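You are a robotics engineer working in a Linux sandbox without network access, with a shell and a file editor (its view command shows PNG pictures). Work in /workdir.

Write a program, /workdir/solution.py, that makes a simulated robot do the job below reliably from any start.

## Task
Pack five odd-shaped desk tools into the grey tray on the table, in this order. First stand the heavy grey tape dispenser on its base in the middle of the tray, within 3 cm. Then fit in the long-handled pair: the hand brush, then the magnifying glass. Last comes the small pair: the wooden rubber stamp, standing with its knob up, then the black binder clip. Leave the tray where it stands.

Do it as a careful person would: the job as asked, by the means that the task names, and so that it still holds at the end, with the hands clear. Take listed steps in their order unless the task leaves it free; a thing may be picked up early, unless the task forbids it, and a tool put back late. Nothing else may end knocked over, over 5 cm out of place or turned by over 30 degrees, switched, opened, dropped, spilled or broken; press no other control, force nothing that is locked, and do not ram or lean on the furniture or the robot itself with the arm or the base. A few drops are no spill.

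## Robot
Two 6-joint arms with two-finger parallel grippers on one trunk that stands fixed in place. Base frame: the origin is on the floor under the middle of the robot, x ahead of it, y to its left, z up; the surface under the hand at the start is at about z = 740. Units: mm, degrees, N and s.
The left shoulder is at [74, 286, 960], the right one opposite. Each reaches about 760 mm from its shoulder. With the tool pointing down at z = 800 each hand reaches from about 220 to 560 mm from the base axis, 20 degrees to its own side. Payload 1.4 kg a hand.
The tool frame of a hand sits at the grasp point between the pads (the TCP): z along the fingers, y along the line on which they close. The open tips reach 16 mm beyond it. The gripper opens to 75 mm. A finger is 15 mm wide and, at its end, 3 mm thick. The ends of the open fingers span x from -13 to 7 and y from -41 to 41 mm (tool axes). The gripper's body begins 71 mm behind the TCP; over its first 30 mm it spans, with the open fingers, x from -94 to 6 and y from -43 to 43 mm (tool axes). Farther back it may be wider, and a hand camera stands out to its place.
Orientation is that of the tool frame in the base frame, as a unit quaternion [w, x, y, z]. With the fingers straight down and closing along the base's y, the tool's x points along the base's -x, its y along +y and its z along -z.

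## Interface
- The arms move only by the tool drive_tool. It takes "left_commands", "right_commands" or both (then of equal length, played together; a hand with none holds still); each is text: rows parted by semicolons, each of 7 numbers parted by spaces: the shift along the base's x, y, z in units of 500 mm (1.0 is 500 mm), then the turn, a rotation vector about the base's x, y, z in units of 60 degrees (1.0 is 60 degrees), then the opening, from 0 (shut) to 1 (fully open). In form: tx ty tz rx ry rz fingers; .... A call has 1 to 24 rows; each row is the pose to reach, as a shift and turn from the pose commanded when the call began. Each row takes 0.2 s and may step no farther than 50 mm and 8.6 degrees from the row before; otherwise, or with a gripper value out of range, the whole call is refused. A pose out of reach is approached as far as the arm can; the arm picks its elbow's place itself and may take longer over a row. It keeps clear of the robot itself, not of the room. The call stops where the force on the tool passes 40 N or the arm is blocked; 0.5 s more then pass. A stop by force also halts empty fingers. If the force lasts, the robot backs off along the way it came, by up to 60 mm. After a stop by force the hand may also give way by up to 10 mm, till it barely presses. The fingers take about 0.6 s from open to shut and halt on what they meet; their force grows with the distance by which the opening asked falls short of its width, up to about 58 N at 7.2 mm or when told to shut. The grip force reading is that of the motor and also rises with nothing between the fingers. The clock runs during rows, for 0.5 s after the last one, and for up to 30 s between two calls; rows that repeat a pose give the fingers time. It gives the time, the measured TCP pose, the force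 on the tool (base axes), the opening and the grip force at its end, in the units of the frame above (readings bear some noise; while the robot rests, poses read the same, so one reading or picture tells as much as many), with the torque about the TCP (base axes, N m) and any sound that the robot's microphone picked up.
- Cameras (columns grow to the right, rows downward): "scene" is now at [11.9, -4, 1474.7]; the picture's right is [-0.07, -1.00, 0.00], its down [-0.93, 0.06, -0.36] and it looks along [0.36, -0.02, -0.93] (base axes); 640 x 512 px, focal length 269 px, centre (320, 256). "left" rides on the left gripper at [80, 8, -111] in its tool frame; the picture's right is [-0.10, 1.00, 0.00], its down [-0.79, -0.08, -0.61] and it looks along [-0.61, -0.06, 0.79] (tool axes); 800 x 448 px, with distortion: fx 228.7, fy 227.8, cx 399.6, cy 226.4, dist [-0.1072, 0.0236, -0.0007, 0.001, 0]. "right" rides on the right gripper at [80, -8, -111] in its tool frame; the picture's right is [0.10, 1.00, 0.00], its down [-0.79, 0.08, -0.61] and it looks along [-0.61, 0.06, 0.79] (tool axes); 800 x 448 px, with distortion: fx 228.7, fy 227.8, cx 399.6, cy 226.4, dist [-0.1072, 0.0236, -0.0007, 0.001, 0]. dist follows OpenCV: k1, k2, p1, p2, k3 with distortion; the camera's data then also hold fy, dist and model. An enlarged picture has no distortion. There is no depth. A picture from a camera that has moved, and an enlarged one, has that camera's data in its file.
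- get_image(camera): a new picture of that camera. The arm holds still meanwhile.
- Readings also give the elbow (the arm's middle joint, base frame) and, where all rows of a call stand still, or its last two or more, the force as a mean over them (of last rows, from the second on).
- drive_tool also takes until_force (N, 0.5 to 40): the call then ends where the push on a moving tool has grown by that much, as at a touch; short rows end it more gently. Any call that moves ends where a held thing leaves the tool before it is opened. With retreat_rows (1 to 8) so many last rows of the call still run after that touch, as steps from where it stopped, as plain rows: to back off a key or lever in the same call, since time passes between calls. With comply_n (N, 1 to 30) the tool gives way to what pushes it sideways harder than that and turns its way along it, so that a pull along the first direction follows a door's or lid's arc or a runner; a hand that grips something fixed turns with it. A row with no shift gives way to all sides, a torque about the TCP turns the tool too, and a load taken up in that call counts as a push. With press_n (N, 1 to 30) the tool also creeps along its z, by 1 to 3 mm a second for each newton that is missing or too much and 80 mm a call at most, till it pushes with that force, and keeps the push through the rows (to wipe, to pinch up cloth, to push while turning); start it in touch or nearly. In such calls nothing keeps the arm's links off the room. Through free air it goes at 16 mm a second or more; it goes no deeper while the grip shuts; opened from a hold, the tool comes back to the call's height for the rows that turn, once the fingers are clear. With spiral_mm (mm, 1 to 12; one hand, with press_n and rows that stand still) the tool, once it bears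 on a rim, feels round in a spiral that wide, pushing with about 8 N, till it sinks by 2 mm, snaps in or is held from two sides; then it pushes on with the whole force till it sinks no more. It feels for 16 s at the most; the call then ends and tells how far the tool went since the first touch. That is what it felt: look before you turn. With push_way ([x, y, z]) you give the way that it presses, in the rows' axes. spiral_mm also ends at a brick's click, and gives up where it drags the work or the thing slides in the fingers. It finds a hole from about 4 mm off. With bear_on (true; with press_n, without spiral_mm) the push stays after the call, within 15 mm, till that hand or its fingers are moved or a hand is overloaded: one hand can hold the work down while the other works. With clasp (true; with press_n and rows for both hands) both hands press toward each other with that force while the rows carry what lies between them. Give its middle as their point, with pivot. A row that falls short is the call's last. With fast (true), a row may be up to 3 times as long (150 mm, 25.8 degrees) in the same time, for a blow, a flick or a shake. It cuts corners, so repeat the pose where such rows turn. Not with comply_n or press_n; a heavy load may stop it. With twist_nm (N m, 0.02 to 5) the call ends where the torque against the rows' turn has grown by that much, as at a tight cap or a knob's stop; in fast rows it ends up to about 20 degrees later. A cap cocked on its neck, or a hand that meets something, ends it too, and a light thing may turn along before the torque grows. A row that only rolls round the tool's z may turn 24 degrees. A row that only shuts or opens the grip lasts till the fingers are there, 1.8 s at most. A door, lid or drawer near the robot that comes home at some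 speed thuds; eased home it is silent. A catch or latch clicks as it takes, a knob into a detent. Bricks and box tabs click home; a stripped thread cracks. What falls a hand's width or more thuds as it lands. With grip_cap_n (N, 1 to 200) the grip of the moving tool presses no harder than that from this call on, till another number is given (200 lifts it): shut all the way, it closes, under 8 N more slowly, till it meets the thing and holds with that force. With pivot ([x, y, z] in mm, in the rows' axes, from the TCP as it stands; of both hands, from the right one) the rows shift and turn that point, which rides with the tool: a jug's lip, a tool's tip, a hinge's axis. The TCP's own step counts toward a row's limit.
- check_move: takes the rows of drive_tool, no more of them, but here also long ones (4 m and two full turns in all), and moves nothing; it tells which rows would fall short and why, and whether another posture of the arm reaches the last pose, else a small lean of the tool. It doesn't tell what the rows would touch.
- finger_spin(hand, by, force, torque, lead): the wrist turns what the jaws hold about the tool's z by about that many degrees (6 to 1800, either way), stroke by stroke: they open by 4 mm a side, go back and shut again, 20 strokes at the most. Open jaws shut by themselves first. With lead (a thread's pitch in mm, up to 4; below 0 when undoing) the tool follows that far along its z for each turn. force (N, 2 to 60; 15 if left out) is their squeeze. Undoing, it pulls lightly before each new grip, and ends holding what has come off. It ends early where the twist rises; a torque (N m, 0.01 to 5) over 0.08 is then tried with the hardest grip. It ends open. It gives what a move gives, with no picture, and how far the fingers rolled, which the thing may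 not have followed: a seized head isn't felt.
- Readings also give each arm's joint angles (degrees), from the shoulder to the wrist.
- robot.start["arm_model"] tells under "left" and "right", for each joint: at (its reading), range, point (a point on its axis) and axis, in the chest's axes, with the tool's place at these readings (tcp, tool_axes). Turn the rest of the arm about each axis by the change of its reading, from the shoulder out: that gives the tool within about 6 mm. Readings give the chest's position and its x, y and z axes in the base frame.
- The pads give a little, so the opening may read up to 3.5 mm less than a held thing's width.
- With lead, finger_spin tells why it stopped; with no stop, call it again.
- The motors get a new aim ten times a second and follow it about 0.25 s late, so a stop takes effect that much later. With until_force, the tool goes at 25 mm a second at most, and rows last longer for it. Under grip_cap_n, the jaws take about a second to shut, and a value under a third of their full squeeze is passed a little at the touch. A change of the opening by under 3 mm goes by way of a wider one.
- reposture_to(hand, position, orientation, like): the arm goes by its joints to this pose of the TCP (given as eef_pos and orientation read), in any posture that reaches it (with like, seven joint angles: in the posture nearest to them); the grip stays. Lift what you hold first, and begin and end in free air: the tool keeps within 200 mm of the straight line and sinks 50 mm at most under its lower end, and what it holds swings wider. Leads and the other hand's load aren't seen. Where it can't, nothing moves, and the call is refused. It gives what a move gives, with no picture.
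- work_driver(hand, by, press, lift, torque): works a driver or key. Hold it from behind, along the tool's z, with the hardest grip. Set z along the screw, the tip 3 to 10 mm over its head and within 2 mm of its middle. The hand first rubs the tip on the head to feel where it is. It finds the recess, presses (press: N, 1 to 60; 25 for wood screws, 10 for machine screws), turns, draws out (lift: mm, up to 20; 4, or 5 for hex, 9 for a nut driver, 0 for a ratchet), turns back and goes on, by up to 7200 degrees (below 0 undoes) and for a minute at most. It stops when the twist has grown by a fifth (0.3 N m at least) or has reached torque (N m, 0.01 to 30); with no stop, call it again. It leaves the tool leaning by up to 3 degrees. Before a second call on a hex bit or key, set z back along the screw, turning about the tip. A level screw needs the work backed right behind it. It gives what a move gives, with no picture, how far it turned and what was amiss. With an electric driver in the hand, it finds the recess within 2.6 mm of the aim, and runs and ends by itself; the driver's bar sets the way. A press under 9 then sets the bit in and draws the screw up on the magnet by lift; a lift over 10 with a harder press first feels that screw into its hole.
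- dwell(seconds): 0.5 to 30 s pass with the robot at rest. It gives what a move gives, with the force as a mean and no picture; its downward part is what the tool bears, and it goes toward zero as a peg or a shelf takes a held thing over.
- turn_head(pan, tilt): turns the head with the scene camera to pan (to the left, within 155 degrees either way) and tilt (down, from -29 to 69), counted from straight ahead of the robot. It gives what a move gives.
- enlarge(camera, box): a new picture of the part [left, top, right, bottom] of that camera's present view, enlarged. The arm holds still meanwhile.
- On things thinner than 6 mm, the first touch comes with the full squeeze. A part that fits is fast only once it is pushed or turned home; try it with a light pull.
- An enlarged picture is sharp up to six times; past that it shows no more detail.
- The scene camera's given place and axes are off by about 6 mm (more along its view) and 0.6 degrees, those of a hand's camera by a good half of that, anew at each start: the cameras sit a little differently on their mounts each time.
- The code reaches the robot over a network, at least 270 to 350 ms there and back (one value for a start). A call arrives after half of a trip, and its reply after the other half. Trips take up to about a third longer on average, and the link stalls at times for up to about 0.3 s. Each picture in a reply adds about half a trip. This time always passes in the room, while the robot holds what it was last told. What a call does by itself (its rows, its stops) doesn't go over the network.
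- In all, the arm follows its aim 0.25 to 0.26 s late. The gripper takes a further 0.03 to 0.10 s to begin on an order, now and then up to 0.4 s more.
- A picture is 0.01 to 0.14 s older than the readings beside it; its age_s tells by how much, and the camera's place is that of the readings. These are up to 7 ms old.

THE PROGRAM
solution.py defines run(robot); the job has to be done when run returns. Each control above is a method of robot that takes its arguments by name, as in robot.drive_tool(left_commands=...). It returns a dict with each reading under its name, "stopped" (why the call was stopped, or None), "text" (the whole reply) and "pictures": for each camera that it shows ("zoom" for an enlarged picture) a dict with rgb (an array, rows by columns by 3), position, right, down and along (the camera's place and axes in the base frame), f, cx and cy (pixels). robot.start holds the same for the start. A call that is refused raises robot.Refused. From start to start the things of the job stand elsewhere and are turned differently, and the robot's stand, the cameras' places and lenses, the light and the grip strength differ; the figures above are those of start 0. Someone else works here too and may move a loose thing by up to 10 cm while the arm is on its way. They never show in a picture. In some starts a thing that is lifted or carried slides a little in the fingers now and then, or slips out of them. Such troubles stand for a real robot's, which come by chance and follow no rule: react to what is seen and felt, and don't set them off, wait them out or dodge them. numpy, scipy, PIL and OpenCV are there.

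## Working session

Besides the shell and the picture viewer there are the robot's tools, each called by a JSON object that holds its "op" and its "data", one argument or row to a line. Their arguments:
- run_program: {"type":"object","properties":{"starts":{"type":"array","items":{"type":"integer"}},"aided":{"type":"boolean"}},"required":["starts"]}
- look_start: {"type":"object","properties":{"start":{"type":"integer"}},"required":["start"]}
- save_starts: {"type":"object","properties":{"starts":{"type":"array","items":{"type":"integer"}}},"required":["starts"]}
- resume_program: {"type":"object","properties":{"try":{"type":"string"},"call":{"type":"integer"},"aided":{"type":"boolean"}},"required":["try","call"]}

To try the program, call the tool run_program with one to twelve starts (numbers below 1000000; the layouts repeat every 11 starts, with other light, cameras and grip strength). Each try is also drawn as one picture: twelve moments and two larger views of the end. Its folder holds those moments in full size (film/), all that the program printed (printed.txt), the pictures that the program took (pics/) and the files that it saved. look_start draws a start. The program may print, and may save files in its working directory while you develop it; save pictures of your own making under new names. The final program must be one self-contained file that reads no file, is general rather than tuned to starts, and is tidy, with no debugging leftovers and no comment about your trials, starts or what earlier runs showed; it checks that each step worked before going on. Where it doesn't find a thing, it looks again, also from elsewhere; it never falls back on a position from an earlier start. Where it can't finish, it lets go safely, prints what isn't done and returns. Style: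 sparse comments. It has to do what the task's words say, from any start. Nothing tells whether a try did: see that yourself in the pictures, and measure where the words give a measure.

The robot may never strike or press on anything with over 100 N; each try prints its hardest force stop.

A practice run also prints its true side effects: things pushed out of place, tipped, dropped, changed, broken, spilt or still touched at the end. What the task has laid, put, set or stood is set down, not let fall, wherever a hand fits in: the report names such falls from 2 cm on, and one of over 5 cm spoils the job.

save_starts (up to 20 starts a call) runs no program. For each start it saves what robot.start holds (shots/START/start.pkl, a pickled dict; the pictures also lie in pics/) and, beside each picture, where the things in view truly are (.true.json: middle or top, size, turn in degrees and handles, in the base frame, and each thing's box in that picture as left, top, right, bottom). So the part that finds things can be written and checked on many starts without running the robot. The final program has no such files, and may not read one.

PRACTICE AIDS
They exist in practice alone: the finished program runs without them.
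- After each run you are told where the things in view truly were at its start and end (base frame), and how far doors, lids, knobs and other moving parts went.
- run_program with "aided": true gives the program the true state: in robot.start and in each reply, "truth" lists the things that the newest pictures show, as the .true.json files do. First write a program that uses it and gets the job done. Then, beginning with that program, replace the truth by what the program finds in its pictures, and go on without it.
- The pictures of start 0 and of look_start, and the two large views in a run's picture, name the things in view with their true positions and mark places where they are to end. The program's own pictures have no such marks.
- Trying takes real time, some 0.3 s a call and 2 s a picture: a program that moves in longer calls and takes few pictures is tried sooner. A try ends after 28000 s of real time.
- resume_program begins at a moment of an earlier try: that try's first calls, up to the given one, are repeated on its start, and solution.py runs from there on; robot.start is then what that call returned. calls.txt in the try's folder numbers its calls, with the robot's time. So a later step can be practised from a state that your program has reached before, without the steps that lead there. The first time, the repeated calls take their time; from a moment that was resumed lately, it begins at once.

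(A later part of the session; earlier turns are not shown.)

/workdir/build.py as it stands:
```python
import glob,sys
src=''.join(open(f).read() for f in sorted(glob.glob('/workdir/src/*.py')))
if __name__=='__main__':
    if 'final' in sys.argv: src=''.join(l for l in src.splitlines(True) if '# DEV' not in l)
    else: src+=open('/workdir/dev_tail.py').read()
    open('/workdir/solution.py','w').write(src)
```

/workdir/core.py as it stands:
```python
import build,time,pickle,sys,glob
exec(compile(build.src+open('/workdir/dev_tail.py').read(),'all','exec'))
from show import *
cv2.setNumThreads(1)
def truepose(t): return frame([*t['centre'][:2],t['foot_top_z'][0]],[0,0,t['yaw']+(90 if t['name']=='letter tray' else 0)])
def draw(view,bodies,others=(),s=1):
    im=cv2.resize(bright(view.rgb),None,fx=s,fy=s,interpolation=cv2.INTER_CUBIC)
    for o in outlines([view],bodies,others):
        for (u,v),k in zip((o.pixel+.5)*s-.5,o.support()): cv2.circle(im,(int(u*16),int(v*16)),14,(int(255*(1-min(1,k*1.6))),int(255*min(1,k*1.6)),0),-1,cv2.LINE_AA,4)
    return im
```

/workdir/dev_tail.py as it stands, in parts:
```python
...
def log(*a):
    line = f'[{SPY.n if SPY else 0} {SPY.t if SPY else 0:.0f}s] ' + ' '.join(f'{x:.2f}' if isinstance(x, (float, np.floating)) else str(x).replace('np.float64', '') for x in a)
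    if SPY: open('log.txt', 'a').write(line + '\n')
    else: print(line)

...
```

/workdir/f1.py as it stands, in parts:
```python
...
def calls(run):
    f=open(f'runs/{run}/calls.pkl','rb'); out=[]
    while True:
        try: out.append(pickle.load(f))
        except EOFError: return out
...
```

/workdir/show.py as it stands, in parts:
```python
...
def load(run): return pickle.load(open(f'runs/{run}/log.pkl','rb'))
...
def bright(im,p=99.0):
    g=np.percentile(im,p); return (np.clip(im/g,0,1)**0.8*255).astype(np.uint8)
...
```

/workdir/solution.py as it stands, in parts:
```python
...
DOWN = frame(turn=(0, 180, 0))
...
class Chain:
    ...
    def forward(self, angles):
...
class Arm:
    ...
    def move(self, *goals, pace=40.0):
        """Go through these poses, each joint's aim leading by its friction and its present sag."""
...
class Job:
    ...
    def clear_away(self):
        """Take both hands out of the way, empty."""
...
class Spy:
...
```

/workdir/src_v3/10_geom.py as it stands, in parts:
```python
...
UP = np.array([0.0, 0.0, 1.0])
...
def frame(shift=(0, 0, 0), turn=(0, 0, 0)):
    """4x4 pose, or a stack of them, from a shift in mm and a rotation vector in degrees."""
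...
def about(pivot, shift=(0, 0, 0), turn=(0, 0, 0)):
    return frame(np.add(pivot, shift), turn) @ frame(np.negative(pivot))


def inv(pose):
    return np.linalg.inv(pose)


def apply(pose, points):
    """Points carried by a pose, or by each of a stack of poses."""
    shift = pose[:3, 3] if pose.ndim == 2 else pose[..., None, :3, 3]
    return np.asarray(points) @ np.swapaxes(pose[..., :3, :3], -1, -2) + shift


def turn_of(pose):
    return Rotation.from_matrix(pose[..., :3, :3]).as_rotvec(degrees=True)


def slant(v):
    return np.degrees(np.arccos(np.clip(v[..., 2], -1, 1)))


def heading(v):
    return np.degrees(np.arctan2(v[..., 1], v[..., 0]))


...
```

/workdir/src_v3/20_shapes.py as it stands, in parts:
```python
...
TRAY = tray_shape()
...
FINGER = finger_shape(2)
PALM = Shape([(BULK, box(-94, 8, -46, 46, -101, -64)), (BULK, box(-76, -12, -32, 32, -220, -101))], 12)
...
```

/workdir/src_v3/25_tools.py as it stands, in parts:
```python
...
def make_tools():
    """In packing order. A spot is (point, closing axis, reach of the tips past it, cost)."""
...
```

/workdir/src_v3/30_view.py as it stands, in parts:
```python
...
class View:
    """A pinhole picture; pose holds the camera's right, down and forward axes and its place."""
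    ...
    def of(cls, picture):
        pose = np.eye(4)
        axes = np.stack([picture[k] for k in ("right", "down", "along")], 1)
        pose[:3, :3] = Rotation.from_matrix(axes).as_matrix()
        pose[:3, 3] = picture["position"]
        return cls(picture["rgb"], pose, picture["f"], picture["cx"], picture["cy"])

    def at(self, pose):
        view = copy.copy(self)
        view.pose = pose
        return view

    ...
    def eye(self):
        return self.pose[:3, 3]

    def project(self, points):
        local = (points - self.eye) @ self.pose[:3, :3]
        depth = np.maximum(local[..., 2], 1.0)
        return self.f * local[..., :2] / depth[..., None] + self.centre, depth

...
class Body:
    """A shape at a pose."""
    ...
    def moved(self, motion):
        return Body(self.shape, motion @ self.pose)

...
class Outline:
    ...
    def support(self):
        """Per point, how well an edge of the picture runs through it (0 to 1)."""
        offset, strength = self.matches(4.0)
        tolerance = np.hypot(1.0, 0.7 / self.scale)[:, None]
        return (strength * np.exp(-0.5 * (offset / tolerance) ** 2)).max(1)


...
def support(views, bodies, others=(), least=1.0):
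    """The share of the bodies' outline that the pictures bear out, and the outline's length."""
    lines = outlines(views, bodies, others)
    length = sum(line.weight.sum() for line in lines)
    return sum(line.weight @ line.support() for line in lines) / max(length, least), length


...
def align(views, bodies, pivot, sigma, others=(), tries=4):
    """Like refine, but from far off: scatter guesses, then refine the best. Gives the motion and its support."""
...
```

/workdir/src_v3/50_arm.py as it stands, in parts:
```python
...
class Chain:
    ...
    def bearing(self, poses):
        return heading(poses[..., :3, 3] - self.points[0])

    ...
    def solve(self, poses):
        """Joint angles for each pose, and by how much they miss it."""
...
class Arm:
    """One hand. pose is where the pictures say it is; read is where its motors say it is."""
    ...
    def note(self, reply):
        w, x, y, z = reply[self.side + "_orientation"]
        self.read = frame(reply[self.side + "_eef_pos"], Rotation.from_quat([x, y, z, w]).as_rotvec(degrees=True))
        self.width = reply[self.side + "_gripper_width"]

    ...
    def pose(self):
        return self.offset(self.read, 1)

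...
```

```bash
cd /workdir; export OMP_NUM_THREADS=1 OPENBLAS_NUM_THREADS=1; cat > rp.py <<'E'
"""load a saved observation: raw picture, view, bodies"""
from core import *
T=make_tools(); N={len(t.shape.corners):t.shape for t in T if t is not T[3]}; N[32]=FINGER; N[16]=PALM
def zooms(run):
    f=open(f'runs/{run}/calls.pkl','rb'); ns=[]
    while True:
        try: n,name,kw,r=pickle.load(f)
        except EOFError: break
        if name=='enlarge': ns.append(n)
    return dict(zip(ns,sorted(glob.glob(f'runs/{run}/pics/*_zoom.png'))))
def obs(run,n,tag='o'):
    d=pickle.load(open(f'runs/{run}/{tag}{n:03d}.pkl','rb')); rgb=cv2.imread(zooms(run)[n])[...,::-1].copy()
    view=View(rgb,d['pose'],d['f'],*(d['centre']+.5))
    B=[Body(TRAY if i==0 and tag=='o' else T[3].shape if k==280 else N[k],p) for i,(k,p) in enumerate(d['poses'])]
    k=next((i for i,b in enumerate(B) if b.shape is FINGER),0)
    return view,B[:k],B[k:],d
E
cat > g2.py <<'E'
from rp import *
ims=[]
for n in (92,96):
    view,B,P,d=obs('017_start65',n); pivot=P[2].pose[:3,3]
    print(n,'now',support([view],B,P))
    for r in (.4,1,1.5):
        t0=time.time(); st,sh=align([view],B,pivot,np.array([7,7,5,1.8,1.8,1.8])*r,P); print(r,st,sh,time.time()-t0)
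    m=inv(about(pivot,st[:3],st[3:])); v=view.at(m@view.pose); ims.append(draw(v,B+[p.moved(m) for p in P])[:400])
cv2.imwrite('v/a.png',np.vstack(ims)[...,::-1])
E
python g2.py
```

```text
92 now (np.float64(0.5032949538265596), np.float64(1488.4979258519788))
0.4 [ 0.1  0.1 -0.  -0.   0.  -0. ] 0.5031827686347645 0.4233517646789551
1 [ 0.1  0.1 -0.1 -0.   0.  -0. ] 0.503242443117888 0.2812988758087158
1.5 [ 0.1  0.1 -0.  -0.   0.  -0. ] 0.5031562583769255 0.263730525970459
96 now (np.float64(0.30211574356505716), np.float64(680.7641978742274))
0.4 [-0.3  0.4 -0.2 -0.1 -0.1 -0. ] 0.2984483990134859 0.42023563385009766
1 [-10.9  -4.8  -4.2   3.2   2.4   2.7] 0.3763513745737549 0.3001425266265869
1.5 [-10.9  -6.3  -2.5   3.7   3.4   3. ] 0.38647341322881223 0.2750263214111328
```

View /workdir/v/a.png

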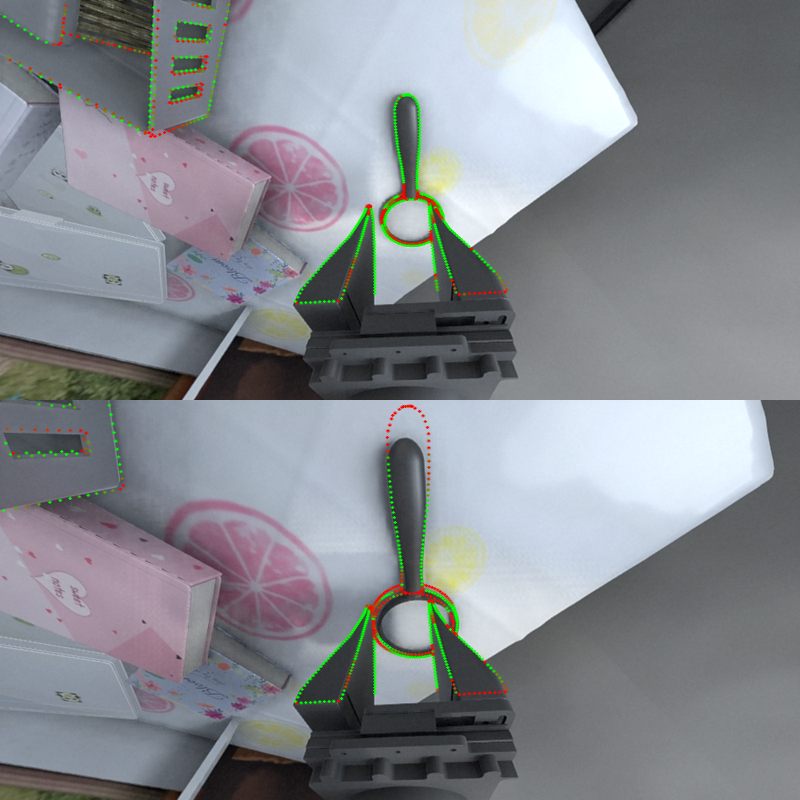

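```bash
cd /workdir; export OMP_NUM_THREADS=1 OPENBLAS_NUM_THREADS=1; cat > g2.py <<'E'
from rp import *
ims=[]
f=open('runs/017_start65/calls.pkl','rb'); C={}
while True:
    try: n,name,kw,r=pickle.load(f); C[n]=(name,kw,r)
    except EOFError: break
for n in range(84,106):
    r=C[n][2]
    if 'left_eef_pos' in r: print(n,r['t'],r['left_eef_pos'],r['left_joint angles'],r['left_ft_force'])
for n in (96,):
    view,B,P,d=obs('017_start65',n); pivot=P[2].pose[:3,3]; print(pivot)
    res=[]
    for dz in (-30,-15,0,15):
      for dy in (-20,0,20):
        for dx in (-20,0,20):
            m0=frame((dx,dy,dz)); st,sh=align([view],[b.moved(m0) for b in B],pivot,np.array([7,7,5,1.8,1.8,1.8])*1.2,P); res.append((sh,about(pivot,st[:3],st[3:])@m0))
    res.sort(key=lambda r:-r[0])
    for sh,m in res[:4]: print(sh,apply(inv(m),pivot)-pivot,turn_of(inv(m)))
    m=inv(res[0][1]); v=view.at(m@view.pose); ims.append(draw(v,B+[p.moved(m) for p in P])[:400])
view,B,P,d=obs('017_start65',92); print(P[2].pose[:3,3])
cv2.imwrite('v/a.png',np.vstack(ims)[...,::-1])
E
python g2.py
```

```text
84 146.8 [489.5, 14.0, 917.5] [33.3, 55.2, 0.0, 37.4, 70.6, 95.7, 25.9] [-11.7, 8.2, -2.3]
86 149.6 [489.3, 13.9, 911.3] [33.4, 55.9, 0.0, 37.3, 70.6, 95.9, 25.9] [11.8, -7.2, 3.1]
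87 154.1 [195.7, 499.3, 978.5] [-47.0, -8.8, 0.0, 112.8, 67.5, 91.2, -49.0] [-0.2, 0.9, 0.4]
91 165.5 [552.6, 278.8, 880.8] [-1.2, 54.7, 0.0, 46.6, 69.6, 89.0, 40.0] [-7.3, 0.1, -0.8]
93 168.2 [560.3, 299.8, 801.6] [-3.0, 62.8, 0.0, 49.3, 60.7, 89.9, 37.2] [-7.3, -0.1, 1.2]
94 169.4 [563.3, 297.6, 801.1] [-2.7, 62.4, 0.0, 50.1, 59.3, 90.1, 36.9] [14.7, 0.8, -0.6]
95 170.4 [564.7, 300.7, 808.5] [-3.0, 61.5, 0.0, 50.0, 59.6, 90.1, 36.6] [-1.7, 0.8, -1.7]
97 173.1 [556.2, 298.3, 806.1] [-2.3, 59.6, 0.0, 54.2, 57.4, 90.6, 32.3] [7.8, 0.9, 0.0]
98 174.5 [555.7, 296.7, 785.2] [-2.2, 60.4, 0.0, 57.5, 53.0, 90.2, 31.9] [-8.9, -0.3, 1.5]
99 175.8 [553.6, 297.3, 769.7] [-2.2, 62.5, 0.0, 57.0, 52.6, 90.5, 32.0] [1.0, -0.2, 1.3]
100 176.9 [555.0, 299.0, 768.9] [-2.6, 62.3, 0.0, 57.8, 51.5, 90.1, 32.2] [1.7, 0.2, -1.3]
101 178.3 [553.9, 298.6, 767.3] [-2.5, 62.2, 0.0, 58.2, 51.2, 90.2, 32.3] [-0.1, 0.0, -1.0]
102 179.9 [560.1, 297.4, 773.6] [-2.4, 61.8, 0.0, 57.5, 51.0, 90.1, 32.4] [0.6, 0.1, 0.5]
103 181.6 [559.2, 297.7, 773.2] [-2.4, 61.9, 0.0, 57.6, 51.1, 90.1, 32.3] [2.5, 0.3, 0.1]
104 183.1 [561.6, 297.6, 775.4] [-2.3, 61.7, 0.0, 57.2, 51.0, 90.3, 32.4] [4.8, 0.4, -0.2]
105 185.6 [561.7, 297.9, 872.0] [-2.4, 57.4, 0.0, 43.5, 68.7, 90.3, 32.4] [-11.5, -0.1, -1.7]
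[558.8 299.  795.3]
0.4800311238462822 [ 3.6 -7.3 11.3] [ 0.9 -1.6 -5.5]
0.4796484564837406 [ 3.5 -7.2 11.1] [ 0.8 -1.8 -5.5]
0.47924905630164677 [ 3.4 -7.1 10.8] [ 0.7 -1.9 -5.5]
0.479225858663609 [ 3.4 -7.2 11. ] [ 0.8 -1.9 -5.5]
[542.2 275.5 866.8]
```

View /workdir/v/a.png

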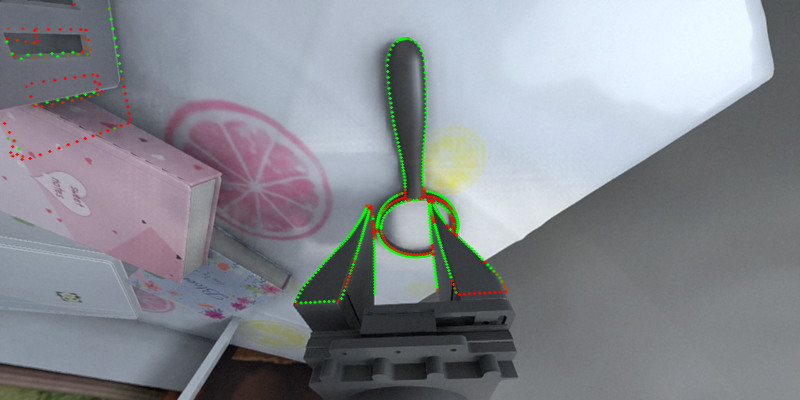

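```bash
cd /workdir; export OMP_NUM_THREADS=1 OPENBLAS_NUM_THREADS=1; cat > g2.py <<'E'
from rp import *
ims=[]
for n in (92,96):
    view,B,P,d=obs('017_start65',n); pivot=P[2].pose[:3,3]; print(pivot)
    k=[i for i,b in enumerate(B) if b.shape is T[2].shape][0]
    for mv in (0,1):
        BB=list(B)
        if mv: BB[k]=B[k].moved(about(B[k].middle,(17,-21,0),(0,0,3)))
        res=[]
        for dz in (-10,10):
          for dy in (-20,0,20):
            for dx in (-20,0,20):
                m0=frame((dx,dy,dz)); st,sh=align([view],[b.moved(m0) for b in BB],pivot,np.array([7,7,5,1.8,1.8,1.8])*1.2,P); res.append((sh,about(pivot,st[:3],st[3:])@m0))
        res.sort(key=lambda r:-r[0])
        for sh,m in res[:1]: print(n,mv,sh,apply(inv(m),pivot)-pivot,turn_of(inv(m)))
        m=inv(res[0][1]); v=view.at(m@view.pose)
        if n==96: ims.append(draw(v,BB+[p.moved(m) for p in P])[:330])
cv2.imwrite('v/a.png',np.vstack(ims)[...,::-1])
E
python g2.py
```

```text
[542.2 275.5 866.8]
92 0 0.5040603336881915 [ 0.3 -0.2  0.2] [0.1 0.1 0. ]
92 1 0.3552594718396854 [ 19.7 -23.8 -15.7] [ 3.9 -1.7  0.8]
[558.8 299.  795.3]
96 0 0.47956539368549317 [ 3.5 -7.3 11.2] [ 0.8 -1.8 -5.5]
96 1 0.43955985911899315 [ 24.4 -27.4   3.4] [ 3.8 -0.9 -1.9]
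```

View /workdir/v/a.png

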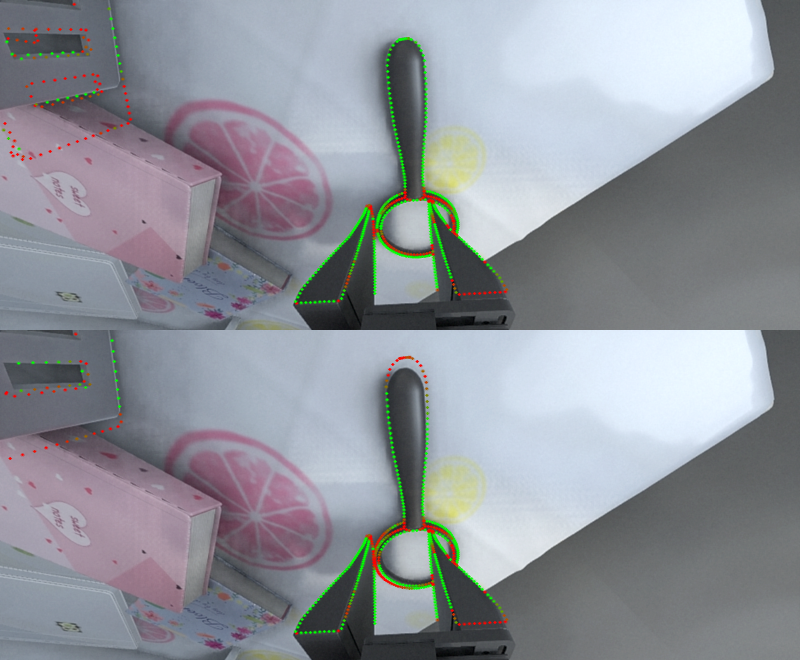

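```bash
cd /workdir; export OMP_NUM_THREADS=1 OPENBLAS_NUM_THREADS=1; cat > g2.py <<'E'
from rp import *
def plan(view):
    X,Y=np.meshgrid(np.arange(740,440,-.6),np.arange(460,120,-.6),indexing='ij'); p=view.project(np.dstack([X,Y,0*X+742]))[0].astype(np.float32)
    return cv2.remap(bright(view.rgb),p[...,0],p[...,1],cv2.INTER_LINEAR)
v,B,P,d=obs('017_start65',92); a=plan(v)
v,B,P,d=obs('017_start65',96); pv=P[2].pose[:3,3]
b=plan(v.at(about(pv,(3.5,-7.3,11.2),(.8,-1.8,-5.5))@v.pose))
for im in (a,b):
    for k in range(0,600,50): im[k:k+1]=(255,0,0); im[:,k:k+1]=(255,0,0)
cv2.imwrite('v/a.png',np.hstack([a,b])[...,::-1])
E
python g2.py
```

```text
(no output)
```

View /workdir/v/a.png

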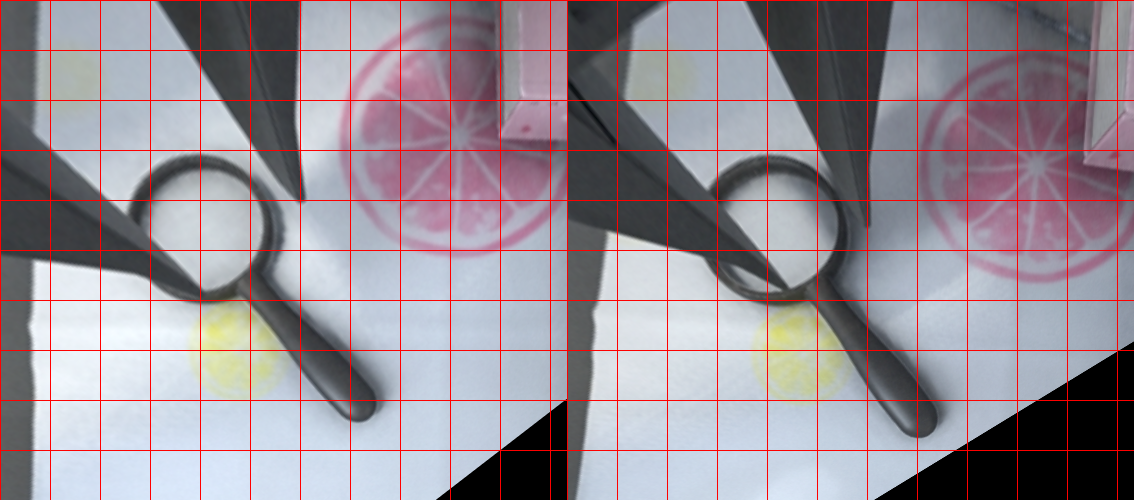

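```bash
cd /workdir; export OMP_NUM_THREADS=1 OPENBLAS_NUM_THREADS=1; cat > g2.py <<'E'
from rp import *
from scipy.optimize import least_squares
X,Y=np.meshgrid(np.arange(740,440,-.6),np.arange(460,120,-.6),indexing='ij'); G=np.dstack([X,Y,0*X+740])
def plan(view,blur=0):
    p=view.project(G)[0].astype(np.float32); im=cv2.remap(view.rgb.astype(np.float32),p[...,0],p[...,1],cv2.INTER_LINEAR)
    return im
v0,B0,P0,d=obs('017_start65',92); v,B,P,d=obs('017_start65',96); pv=P[2].pose[:3,3]
print([ (b.pose[:3,3],heading(b.pose[:3,0])) for b in B0+B if b.shape is T[2].shape], B0[0].pose[:3,3])
# hand-picked points on the cloth: grapefruit centre, its left and bottom rim, yellow spot, table edge notch, table corner
a=np.array([(288,178),(437,178),(637,122),(505,22)],float); b=np.array([(243,186),(455,155),(773,70),(0,0)],float)[:3]; a=a[:3]
def back(view,px):
    r=np.c_[(px-view.centre)/view.f,np.ones(len(px))]@view.pose[:3,:3].T; return view.eye+r*((740-view.eye[2])/r[:,2])[:,None]
W=back(v0,a); m=B0[[i for i,b_ in enumerate(B0) if b_.shape is T[2].shape][0]]
W=np.vstack([W,apply(m.pose,[(-94.7,0,8.6)]),apply(B0[0].pose,[(168,123,0)])]); b=np.vstack([b,[(404,38),(122,88)]])
r=least_squares(lambda s:(v.at(about(pv,s[:3],s[3:])@v.pose).project(W)[0]-b).ravel(),np.zeros(6)); print(r.x,r.fun, v0.project(W)[0])
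mo=about(pv,r.x[:3],r.x[3:]); vv=v.at(mo@v.pose); print('true hand',(mo@P[2].pose)[:3,3])
cv2.imwrite('v/a.png',draw(vv,B0+[p.moved(mo) for p in P])[:330,:,::-1])
E
python g2.py
```

```text
[(array([559.8, 301.1, 740.2]), np.float64(42.048657820855816)), (array([555.5, 300.6, 740.2]), np.float64(37.276328630054394))] [464.1 -36.3 740. ]
[14.5 -3.1  4.7 -2.6  1.8 -1.4] [ 4.2 -7.9 -1.3 15.2 -1.4 -3.5  0.6 -3.6 -1.3  1.9] [[288.  178. ]
 [437.  178. ]
 [637.  122. ]
 [405.5  94.6]
 [207.1 115.6]]
true hand [573.3 295.9 800. ]
```

View /workdir/v/a.png

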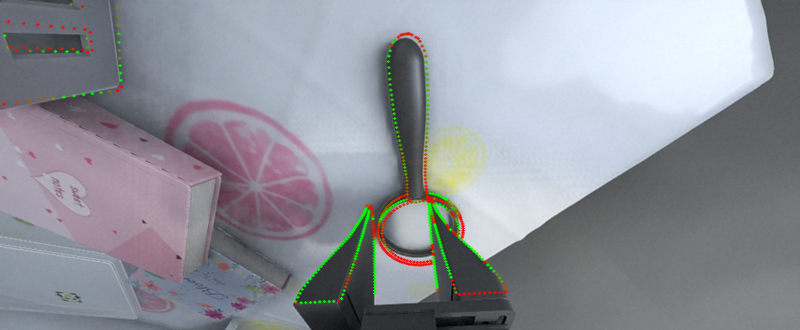

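```bash
cd /workdir; export OMP_NUM_THREADS=1 OPENBLAS_NUM_THREADS=1; cat > e1.py <<'E'
"""hand error (seen vs read) at each observation, in joint space"""
from rp import *
out=[]
for run in sorted(glob.glob('runs/017_*')+glob.glob('runs/014_*')):
    f=open(run+'/calls.pkl','rb'); C={}
    while True:
        try: n,name,kw,r=pickle.load(f); C[n]=r
        except EOFError: break
    class R: start=dict(C[0],pictures=pickle.load(open('shots/0/start.pkl','rb'))['pictures'])
    arms={s:Arm(R,s) for s in ('left','right')}
    for l in open(run+'/log.txt'):
        if '] observe' not in l: continue
        n=int(l[1:].split()[0]); side=l.split()[3]; share=float(l.split(']')[2].split()[0]); a=arms[side]
        k=max(k for k in C if k<n and side+'_eef_pos' in C[k]); a.note(C[k])
        d=pickle.load(open(f'{run}/o{n:03d}.pkl','rb')); P=[p for c,p in d['poses'] if c==16][0]; held=d['poses'][-1][0]!=16
        y=d['truth'].get('letter tray')
        out.append(dict(run=run[5:],n=n,side=side,share=share,read=a.read,pose=P,ang=a.angles,held=held,line=l))
pickle.dump(out,open('err.pkl','wb')); print(len(out))
E
python e1.py; cat > e2.py <<'E'
from rp import *
O=pickle.load(open('err.pkl','rb'))
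class R: start=pickle.load(open('shots/0/start.pkl','rb'))
arms={s:Arm(R,s) for s in ('left','right')}
D=[]
for a,b in zip(O,O[1:]):
    if a['run']==b['run'] and a['side']==b['side'] and b['n']-a['n']<9 and a['held']==b['held'] and np.linalg.norm(a['read'][:2,3]-b['read'][:2,3])<50 and a['read'][2,3]>b['read'][2,3]+15:
        e=[np.r_[o['pose'][:3,3]-o['read'][:3,3],turn_of(o['pose']@inv(o['read']))] for o in (a,b)]
        sw=frame(turn=-arms[a['side']].chain.bearing(b['read'])*UP)[:3,:3]; d=e[1]-e[0]; d=np.r_[sw@d[:3],sw@d[3:]]; D.append(d)
        if np.linalg.norm(d[:3])>6 or b['share']<.8*a['share']: print(b['run'],b['n'],b['held'],a['share'],b['share'],d,b['ang'],'lean',round(slant(-b['read'][:3,2])))
D=np.array(D); print(len(D),D.mean(0),D.std(0)); print(np.round(np.corrcoef(D.T),2)*10)
E
python e2.py
```

```text
507
014_start54 104 False 0.48 0.61 [ 8.9  1.2 11.5 -1.  -3.   0.9] [-3.  61.3 53.4 57.2 89.5 36.5] lean 8
014_start54 185 False 0.58 0.43 [-1.3 -1.9  1.7  0.   0.1 -0.1] [ -0.7  19.9 125.9  30.6  96.   85.4] lean 7
017_start58 107 False 0.42 0.25 [-1.6  1.9 -1.3 -0.1  0.1  0. ] [-17.2  29.4 113.3  30.6  91.8  10.4] lean 7
017_start64 89 False 0.66 0.08 [-4.  -1.5  0.8 -0.2  0.2  0. ] [  0.7  17.6 132.9  25.  112.6  77. ] lean 23
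017_start65 74 True 0.42 0.44 [ 6.7  1.3  6.2  0.1 -1.6 -0.2] [33.2 55.2 53.4 55.3 95.5 25.4] lean 17
017_start65 96 False 0.5 0.3 [ 4.6  1.6  0.8 -0.5 -0.2  0.7] [-3.  61.6 50.  59.6 90.1 36.5] lean 9
185 [-0.1  0.1  0.  -0.1  0.   0. ] [1.4 1.5 1.4 0.4 0.4 0.3]
[[10.   1.8  4.3 -0.2 -3.3  1.2]
 [ 1.8 10.   0.6 -2.2 -1.   3.3]
 [ 4.3  0.6 10.  -1.2 -4.9  1.3]
 [-0.2 -2.2 -1.2 10.   1.3 -1.3]
 [-3.3 -1.  -4.9  1.3 10.  -1.4]
 [ 1.2  3.3  1.3 -1.3 -1.4 10. ]]
```

```bash
cd /workdir; export OMP_NUM_THREADS=1 OPENBLAS_NUM_THREADS=1; cat > g2.py <<'E'
from rp import *
v0,B0,P0,d=obs('017_start65',92); v,B,P,d=obs('017_start65',96); pv=P[2].pose[:3,3]
m=about(pv,(-4.6,-1.6,-.8),(0,.2,-.7)); v=v.at(m@v.pose); P=[p.moved(m) for p in P]; pv=P[2].pose[:3,3]; print(pv)
for r in (.4,.7,1,1.3,1.6,2):
  for up in (0,100,200):
    pivot=pv+up*UP
    st,sh=align([v],B0,pivot,np.array([7,7,5,1.8,1.8,1.8])*r,P); mo=inv(about(pivot,st[:3],st[3:])); print(r,up,round(sh,2),apply(mo,pv)-pv,turn_of(mo))
E
python g2.py
```

```text
[554.2 297.4 794.5]
0.4 0 0.28 [10.9 -3.6 -1.5] [ 0.1 -0.4  0.3]
0.4 100 0.59 [12.3 -3.3 11.1] [-0.1 -3.  -0.1]
0.4 200 0.6 [12.7 -3.1 11.1] [-0.2 -2.8 -0.1]
0.7 0 0.59 [12.2 -3.4 11.5] [-0. -3. -0.]
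0.7 100 0.59 [12.1 -3.4 11.3] [-0.1 -3.2 -0.1]
0.7 200 0.6 [12.2 -3.4 11.4] [-0.1 -3.  -0.1]
1 0 0.59 [12.  -3.4 11.5] [-0.  -3.2 -0. ]
1 100 0.59 [12.  -3.4 11.4] [-0.  -3.2 -0. ]
1 200 0.59 [12.1 -3.4 11.4] [-0.  -3.1 -0. ]
1.3 0 0.59 [12.  -3.5 11.5] [-0.  -3.2 -0. ]
1.3 100 0.59 [11.9 -3.4 11.4] [-0.  -3.3 -0. ]
1.3 200 0.59 [12.  -3.4 11.4] [-0.  -3.2 -0. ]
1.6 0 0.59 [11.9 -3.5 11.4] [-0.  -3.3 -0. ]
1.6 100 0.59 [11.9 -3.5 11.4] [-0.  -3.3 -0. ]
1.6 200 0.59 [11.9 -3.4 11.4] [-0.  -3.2 -0. ]
2 0 0.59 [11.9 -3.5 11.4] [-0.  -3.3 -0. ]
2 100 0.59 [11.8 -3.5 11.4] [ 0.  -3.4 -0.1]
2 200 0.59 [11.9 -3.5 11.4] [-0.  -3.3 -0. ]
```

```bash
cd /workdir; export OMP_NUM_THREADS=1 OPENBLAS_NUM_THREADS=1; cat > e3.py <<'E'
from rp import *
import json
ds=[]
for run in sorted(glob.glob('runs/017_*')+glob.glob('runs/014_*')):
    f=open(run+'/calls.pkl','rb'); C={}; K={}
    while True:
        try: n,name,kw,r=pickle.load(f); C[n]=r; K[n]=kw
        except EOFError: break
    class R: start=dict(C[0],pictures={s:dict(json.load(open(f'{run}/pics/000_{s}.json')),rgb=np.zeros((2,2,3)),f=1,cx=0,cy=0) for s in ('left','right')})
    arms={s:Arm(R,s) for s in ('left','right')}
    for n,p in zooms(run[5:]).items():
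        side=K[n]['camera']
        if side=='scene': continue
        j=json.load(open(p[:-3]+'json')); a=arms[side]; k=max(k for k in C if k<n and side+'_eef_pos' in C[k]); a.note(C[k])
        now=View.of(dict(j,rgb=np.zeros((2,2,3)))).pose@inv(a.mount); d=now[:3,3]-a.read[:3,3]; ds.append(np.linalg.norm(d))
        if ds[-1]>2.5: print(run[5:],n,side,d,turn_of(now@inv(a.read)),a.angles,a.chain.solve(now[None])[0][0]-a.angles,'rows',K[k].get(side+'_commands','').count(';')+1)
print(len(ds),np.percentile(ds,[50,90,97,99]))
E
python e3.py
```

```text
014_start44 17 right [-1.3 -2.2  0.1] [-0.   0.1 -0.1] [ -8.   29.5  96.   56.   93.1 -95.5] [-0.3 -0.1  0.2  0.   0.1 -0.3] rows 13
014_start44 20 right [-1.  -2.5  0.3] [ 0.   0.1 -0.1] [ -8.3  29.8 101.   50.   94.  -96.4] [-0.4 -0.  -0.   0.2 -0.  -0.3] rows 1
014_start44 35 right [-1.  -2.5  0.5] [-0.1  0.1 -0.1] [ 41.3  52.   65.2  67.7  96.2 -46.6] [-0.2 -0.5  0.9 -0.2 -0.  -0.1] rows 2
014_start44 126 left [-2.1  2.5  0.4] [-0.   0.1  0.1] [ 16.8  35.9 100.4  43.7  80.  -92.2] [-0.3 -0.5  0.7 -0.1 -0.  -0.2] rows 1
014_start44 152 left [-1.7  1.9 -0. ] [ 0.  0. -0.] [ 61.4  42.4  70.2  59.7  83.4 -53.9] [ 0.1 -0.6  1.1 -0.4 -0.   0.1] rows 2
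014_start44 221 right [-0.5 -3.  -0.3] [-0.1  0.2  0. ] [ 34.2  18.3 108.7  50.7  73.7 -83.4] [-0.4 -0.2  0.3  0.2 -0.1 -0.4] rows 10
014_start44 226 right [-0.5 -2.6  0. ] [-0.1  0.1  0.1] [ 35.2  25.9 116.8  35.8  76.6 -82.8] [-0.3 -0.2  0.4  0.   0.  -0.4] rows 2
014_start44 239 right [-1.2 -2.5 -0.5] [-0.1  0.1  0. ] [ 35.2  17.7 110.1  50.2  77.4 -82.9] [-0.3 -0.3  0.5 -0.  -0.  -0.3] rows 2
014_start45 20 right [ 2.7 -0.4  1. ] [ 0.2  0.1 -0.1] [ -11.9   44.9   69.5   63.5   88.3 -101.9] [-0.   0.8 -1.6  1.  -0.2  0. ] rows 13
014_start45 23 right [ 2.5 -0.3  0.8] [ 0.2  0.  -0. ] [ -11.    45.    73.3   58.1   88.4 -101. ] [-0.   0.6 -1.3  0.7 -0.1  0. ] rows 1
014_start45 65 right [ 2.7 -0.1  0.2] [ 0.1  0.1 -0. ] [ 33.6  52.5  70.3  48.6  80.9 -56. ] [-0.2  0.5 -1.1  0.5 -0.2 -0.2] rows 1
014_start45 125 left [-2.1 -2.5  0.3] [ 0.   0.1 -0. ] [ 46.5  47.2  55.5  76.1  87.5 -78.4] [ 0.4  0.2 -0.5  0.3 -0.   0.4] rows 21
014_start45 143 left [-1.8 -2.3  0.8] [-0.1  0.1  0. ] [ 45.8  47.7  53.8  77.2  86.8 -79.2] [ 0.3  0.2 -0.5  0.3 -0.1  0.3] rows 19
014_start45 152 left [-1.7 -2.2  0.9] [0.1 0.  0. ] [ 45.4  49.3  66.7  63.1  83.  -79.7] [ 0.4  0.1 -0.4  0.3  0.   0.4] rows 1
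014_start45 165 left [-1.7 -2.3  1.1] [-0.  0. -0.] [ 45.7  46.9  54.4  76.3  82.2 -79.1] [ 0.3  0.1 -0.5  0.3 -0.   0.3] rows 2
014_start45 254 right [ 0.6  2.6 -0.1] [-0.1  0.2 -0.1] [-4.8 42.9 63.5 70.7 87.7 85.9] [ 0.4  0.3 -0.5  0.3  0.2  0.4] rows 13
014_start48 115 left [-2.5  1.2 -0.5] [ 0.1  0.  -0.1] [ 52.9  41.2  91.7  47.8  79.6 -62. ] [ 0.2 -0.3  0.7 -0.3  0.   0.1] rows 2
014_start49 22 right [-2.1 -0.1 -1.6] [ 0.1 -0.   0. ] [-30.2  48.9  73.6  73.4  52.6  46. ] [-0.2 -0.2  0.8 -0.4 -0.1 -0.3] rows 17
014_start49 26 right [-2.2 -0.  -1.2] [ 0.1 -0.   0. ] [-30.2  51.5  78.8  63.3  51.3  47.2] [-0.2 -0.2  0.7 -0.4 -0.  -0.3] rows 1
014_start49 41 right [-2.9  0.3 -0.9] [ 0.  -0.1  0. ] [-30.   45.7  77.7  70.8  53.7  68.1] [-0.2 -0.5  1.1 -0.5 -0.  -0.2] rows 5
014_start49 64 right [-3.  -0.4 -0.2] [ 0.   0.  -0.1] [-15.4  25.  103.1  46.3  90.6  85.4] [-0.2 -0.5  0.8 -0.2 -0.  -0.1] rows 15
014_start49 67 right [-2.7 -1.3  0.3] [-0.  -0.1 -0. ] [-16.7  27.4 105.9  40.1  89.4  82.4] [-0.3 -0.6  0.8 -0.4 -0.  -0.3] rows 1
014_start49 80 right [-2.8  0.4 -0.2] [ 0.1 -0.1  0.1] [-19.4  28.  101.2  47.4  80.1  80.2] [-0.1 -0.6  1.  -0.5 -0.1 -0.2] rows 15
014_start49 84 right [-2.8 -0.6 -0.6] [-0. -0. -0.] [-18.1  30.1 102.   43.8  81.   81.7] [-0.2 -0.4  0.9 -0.4 -0.  -0.2] rows 1
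014_start49 97 right [-2.4 -0.6 -0.6] [-0.2  0.  -0.3] [ -9.8  25.7 101.4  48.3 101.1  89.6] [-0.1 -0.4  0.8 -0.3  0.2  0.2] rows 16
014_start49 113 right [-2.9 -0.3 -0.5] [ 0.  -0.   0.1] [-16.   30.  101.   44.4  90.9  83.6] [-0.2 -0.5  0.9 -0.5 -0.1 -0.3] rows 2
014_start49 126 right [-1.7  3.2 -0.1] [0.  0.1 0. ] [ 51.4  48.9  58.2  73.7  90.8 -42. ] [ 0.4  0.5 -0.8  0.4 -0.1  0.3] rows 2
014_start49 134 right [-1.   2.9 -0.1] [0.  0.1 0.1] [ 49.9  52.   67.5  61.3  89.5 -42.8] [ 0.3  0.5 -0.9  0.5 -0.1  0.2] rows 1
014_start49 146 right [-1.4  2.7 -0.7] [-0.   0.1  0. ] [ 51.1  56.9  43.7  85.1  92.9 -42.2] [ 0.3  0.7 -1.1  0.5 -0.1  0.3] rows 2
014_start49 258 right [-0.5  2.7  0.4] [0.1 0.  0. ] [  9.9  16.8 112.   47.   72.7 -71. ] [ 0.4 -0.1 -0.  -0.  -0.1  0.4] rows 14
014_start49 270 right [-0.8  3.   0.8] [-0.   0.1  0.1] [ 36.8  56.6  48.1  62.   75.8 -40.2] [ 0.3  0.6 -1.3  0.7 -0.   0.2] rows 11
014_start54 101 left [-5.  -0.1 -2.1] [ 0.   1.1 -0. ] [-1.2 56.6 47.8 68.7 89.3 38.9] [ 0.  -0.2  0.8  0.4  0.1 -0. ] rows 11
017_start55 25 right [ 0.5 -2.6 -0.2] [-0.   0.1 -0.1] [-21.5  43.1  97.6  40.1  92.   71.5] [-0.3  0.3 -0.6  0.3  0.1 -0.2] rows 3
017_start56 18 right [ 2.6  0.6 -0.2] [ 0.  -0.1  0.1] [-18.5  48.3  61.5  65.6  98.1  71.9] [ 0.1  0.6 -1.   0.4 -0.1  0.1] rows 14
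017_start56 21 right [ 2.5  0.3 -0.5] [0.1 0.  0.1] [-18.3  46.3  69.4  57.3  96.5  72.2] [ 0.1  0.7 -1.1  0.5 -0.1  0. ] rows 1
017_start56 29 right [ 2.7  0.6 -0.4] [ 0.1 -0.1  0.1] [-18.2  53.8  74.2  46.7  96.7  72.1] [ 0.1  0.6 -1.   0.4 -0.1  0. ] rows 3
017_start56 139 right [ 0.6 -2.5 -0.3] [-0.1 -0.1  0. ] [  5.6  43.   61.1  72.4  87.8 -83.8] [-0.3 -0.   0.1 -0.2  0.1 -0.3] rows 13
017_start56 147 right [ 0.7 -2.6 -0.5] [-0.2 -0.1  0.1] [  5.   50.6  71.3  55.5  88.9 -82.7] [-0.3  0.1 -0.1 -0.1  0.2 -0.3] rows 3
017_start57 133 right [-2.7 -0.5  0.2] [0.  0.1 0. ] [ 40.6  48.9  55.3  71.1 100.4 -90.3] [ 0.1 -0.7  1.1 -0.3 -0.1  0.1] rows 12
017_start59 185 right [-2.4 -1.3 -0.1] [-0.  0. -0.] [ 62.6  29.2  95.3  54.   90.7 -98.2] [ 0.2 -0.4  0.7 -0.2 -0.   0.2] rows 12
017_start59 202 right [-2.2 -1.4 -0.4] [ 0.  -0.  -0.1] [ 64.4  27.1  96.5  53.4  90.5 -96.4] [ 0.2 -0.4  0.8 -0.4  0.   0.3] rows 2
017_start60 136 right [ 1.2 -2.5  0.3] [ 0.1 -0.2  0. ] [ 39.5  50.8  50.8  80.9 100.4 -99.8] [-0.3 -0.6  1.  -0.7  0.  -0.3] rows 13
017_start60 140 right [ 0.6 -2.5 -0.2] [ 0.  -0.2  0. ] [ 39.2  53.3  62.3  66.3  99.3 -99.7] [-0.2 -0.5  1.1 -0.8  0.1 -0.3] rows 2
017_start60 151 right [ 1.1 -2.6 -0.2] [ 0.  -0.1  0.1] [ 38.9  50.8  50.   80.3  99.3 -99.8] [-0.3 -0.5  1.  -0.6  0.  -0.4] rows 2
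017_start61 22 right [-1.9  1.6 -1. ] [ 0.   0.2 -0. ] [-2.8 32.6 96.2 39.7 89.1 86.7] [ 0.2 -0.2  0.5 -0.2  0.   0.2] rows 1
017_start61 50 right [-1.3 -0.5 -2.2] [-0.2  0.2 -0.1] [36.2 58.7 37.  80.8 86.9 48.1] [ 0.1 -0.2  0.8 -0.4  0.1  0.1] rows 2
017_start61 233 right [1.7 2.  0.4] [ 0.1  0.  -0.1] [ 49.4   5.7 129.    7.2  62.7 -35.7] [-0.   0.5 -0.6  0.   0.   0.1] rows 2
017_start62 155 right [-0.5  1.3  2.1] [ 0.1 -0.1 -0. ] [ 19.1  53.2  41.9  66.6  76.8 -37.8] [ 0.2 -0.1 -0.2  0.2  0.   0.2] rows 2
017_start63 17 right [ 1.5 -2.7 -0. ] [-0.2 -0.2 -0.2] [  7.7  34.3  85.5  65.  100.7  98. ] [-0.3  0.1 -0.1 -0.2  0.2 -0.1] rows 14
017_start63 19 right [ 1.4 -2.7  0. ] [-0.3 -0.2  0. ] [ 5.8 32.9 94.1 56.6 99.7 96.5] [-0.3  0.1 -0.1 -0.1  0.3 -0.3] rows 2
017_start63 25 right [ 0.9 -2.8  0.2] [-0.2 -0.1  0. ] [ 5.6 41.7 98.5 44.3 99.4 96.3] [-0.3  0.  -0.1 -0.   0.2 -0.4] rows 3
017_start63 119 right [-2.4  1.  -0.4] [0.  0.2 0.2] [ 18.1   7.  115.1  44.4  78.  -34.5] [ 0.3 -0.3  0.4  0.  -0.   0.1] rows 10
017_start63 131 right [1.1 1.6 2.5] [ 0.4 -0.6 -0. ] [28.  58.3 36.1 69.7 89.  -1.6] [ 0.1 -0.5  0.5 -0.7 -0.1  0.1] rows 9
017_start63 158 right [-2.8 -0.5 -0.2] [0.1 0.2 0.1] [  5.   18.  129.5  34.2  81.4 -80.7] [-0.1 -0.3  0.6 -0.  -0.1 -0.2] rows 3
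017_start63 164 right [-3.3 -0.8  0. ] [-0.   0.3 -0. ] [  4.1  24.4 132.2  25.2  80.4 -81.5] [-0.1 -0.3  0.5  0.1 -0.  -0.1] rows 3
017_start63 168 right [-3.1 -1.  -0.2] [-0.   0.2  0. ] [ 35.5  34.2  87.5  55.7  82.2 -53.6] [ 0.1 -0.5  0.9 -0.2 -0.1  0.1] rows 9
017_start63 172 right [-3.  -1.2  0.2] [-0.1  0.2  0.1] [ 34.5  40.1  93.5  44.2  81.2 -54.6] [ 0.1 -0.4  0.7 -0.1 -0.1 -0. ] rows 2
017_start63 184 right [-3.2 -0.7 -0.2] [-0.1  0.2 -0. ] [ 34.4  33.7  87.1  56.5  81.3 -54.8] [ 0.1 -0.4  0.7 -0.1 -0.1  0.1] rows 2
017_start65 69 left [-2.9  1.5 -3.5] [ 0.5  0.7 -0. ] [32.7 55.8 39.4 70.4 95.3 24.7] [ 0.   0.   0.7  0.2 -0.   0. ] rows 5
017_start65 85 left [-5.   3.3 -9.8] [1.2 1.9 0. ] [33.4 54.9 37.8 70.3 95.7 25.9] [-0.   0.9  0.2  1.  -0.  -0. ] rows 2
017_start65 92 left [-2.7  0.9 -3.7] [-0.2  1.  -0. ] [-1.1 54.7 46.7 69.5 89.1 39.9] [-0.2  0.5 -0.2  0.6 -0.2 -0.1] rows 11
597 [1.1 2.5 3.1 3.3]
```

```bash
cd /workdir; export OMP_NUM_THREADS=1 OPENBLAS_NUM_THREADS=1; cat > x_sway.py <<'E'

def run(robot):
    robot = Spy(robot); job = Job(robot); job.clear_away()
    for arm, s in zip(job.arms, (1, -1)):
        for p, yaw in [((552, 279, 880), 42), ((560, 299, 830), 42), ((500, 300, 880), 0), ((489, 14, 917), 0), ((400, 0, 917), 0)]:
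            if s < 0 and p[1] > 100: p = (p[0] - 8, 110 + (p[1] - 279), 880) if p[0] < 520 else (520, 100, 880 if p[2] > 850 else 860)
            goal = frame((p[0], s * p[1], p[2]), (0, 0, s * yaw)) @ DOWN
            with suppress(Trouble):
                arm.move(goal)
            a0 = arm.angles; P = [arm.read[:3, 3]]; J = [a0]
            for k in range(9):
                r = robot.dwell(seconds=0.5); arm.note(r); P.append(arm.read[:3, 3]); J.append(arm.angles)
            P = np.array(P); log('sway', arm.side, p, a0, 'dz', P[:, 2] - P[-1, 2], 'dx', P[:, 0] - P[-1, 0], 'ptp', np.ptp(J, axis=0))
        job.clear_away()
    arm = job.arms[1]
    before = arm.chain.forward(arm.aim[None])[0][0]
    for zs in ((900,), (900, 860, 820, 900)):
        poses = [frame((300, 50, z), (0, 0, 18)) @ frame(turn=(0, -40, 0)) @ DOWN for z in zs]
        rows = [(*(p[:3, 3] - before[:3, 3]) / 500, *turn_of(p @ inv(before)) / 60, 1) for p in poses]
        r = robot.check_move(right_commands="; ".join(" ".join(f"{v:.5f}" for v in row) for row in rows))
        log('check', {k: v for k, v in r.items() if k != 'pictures'})
E
python build.py; cat x_sway.py >> solution.py
```

```text
(no output)
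```

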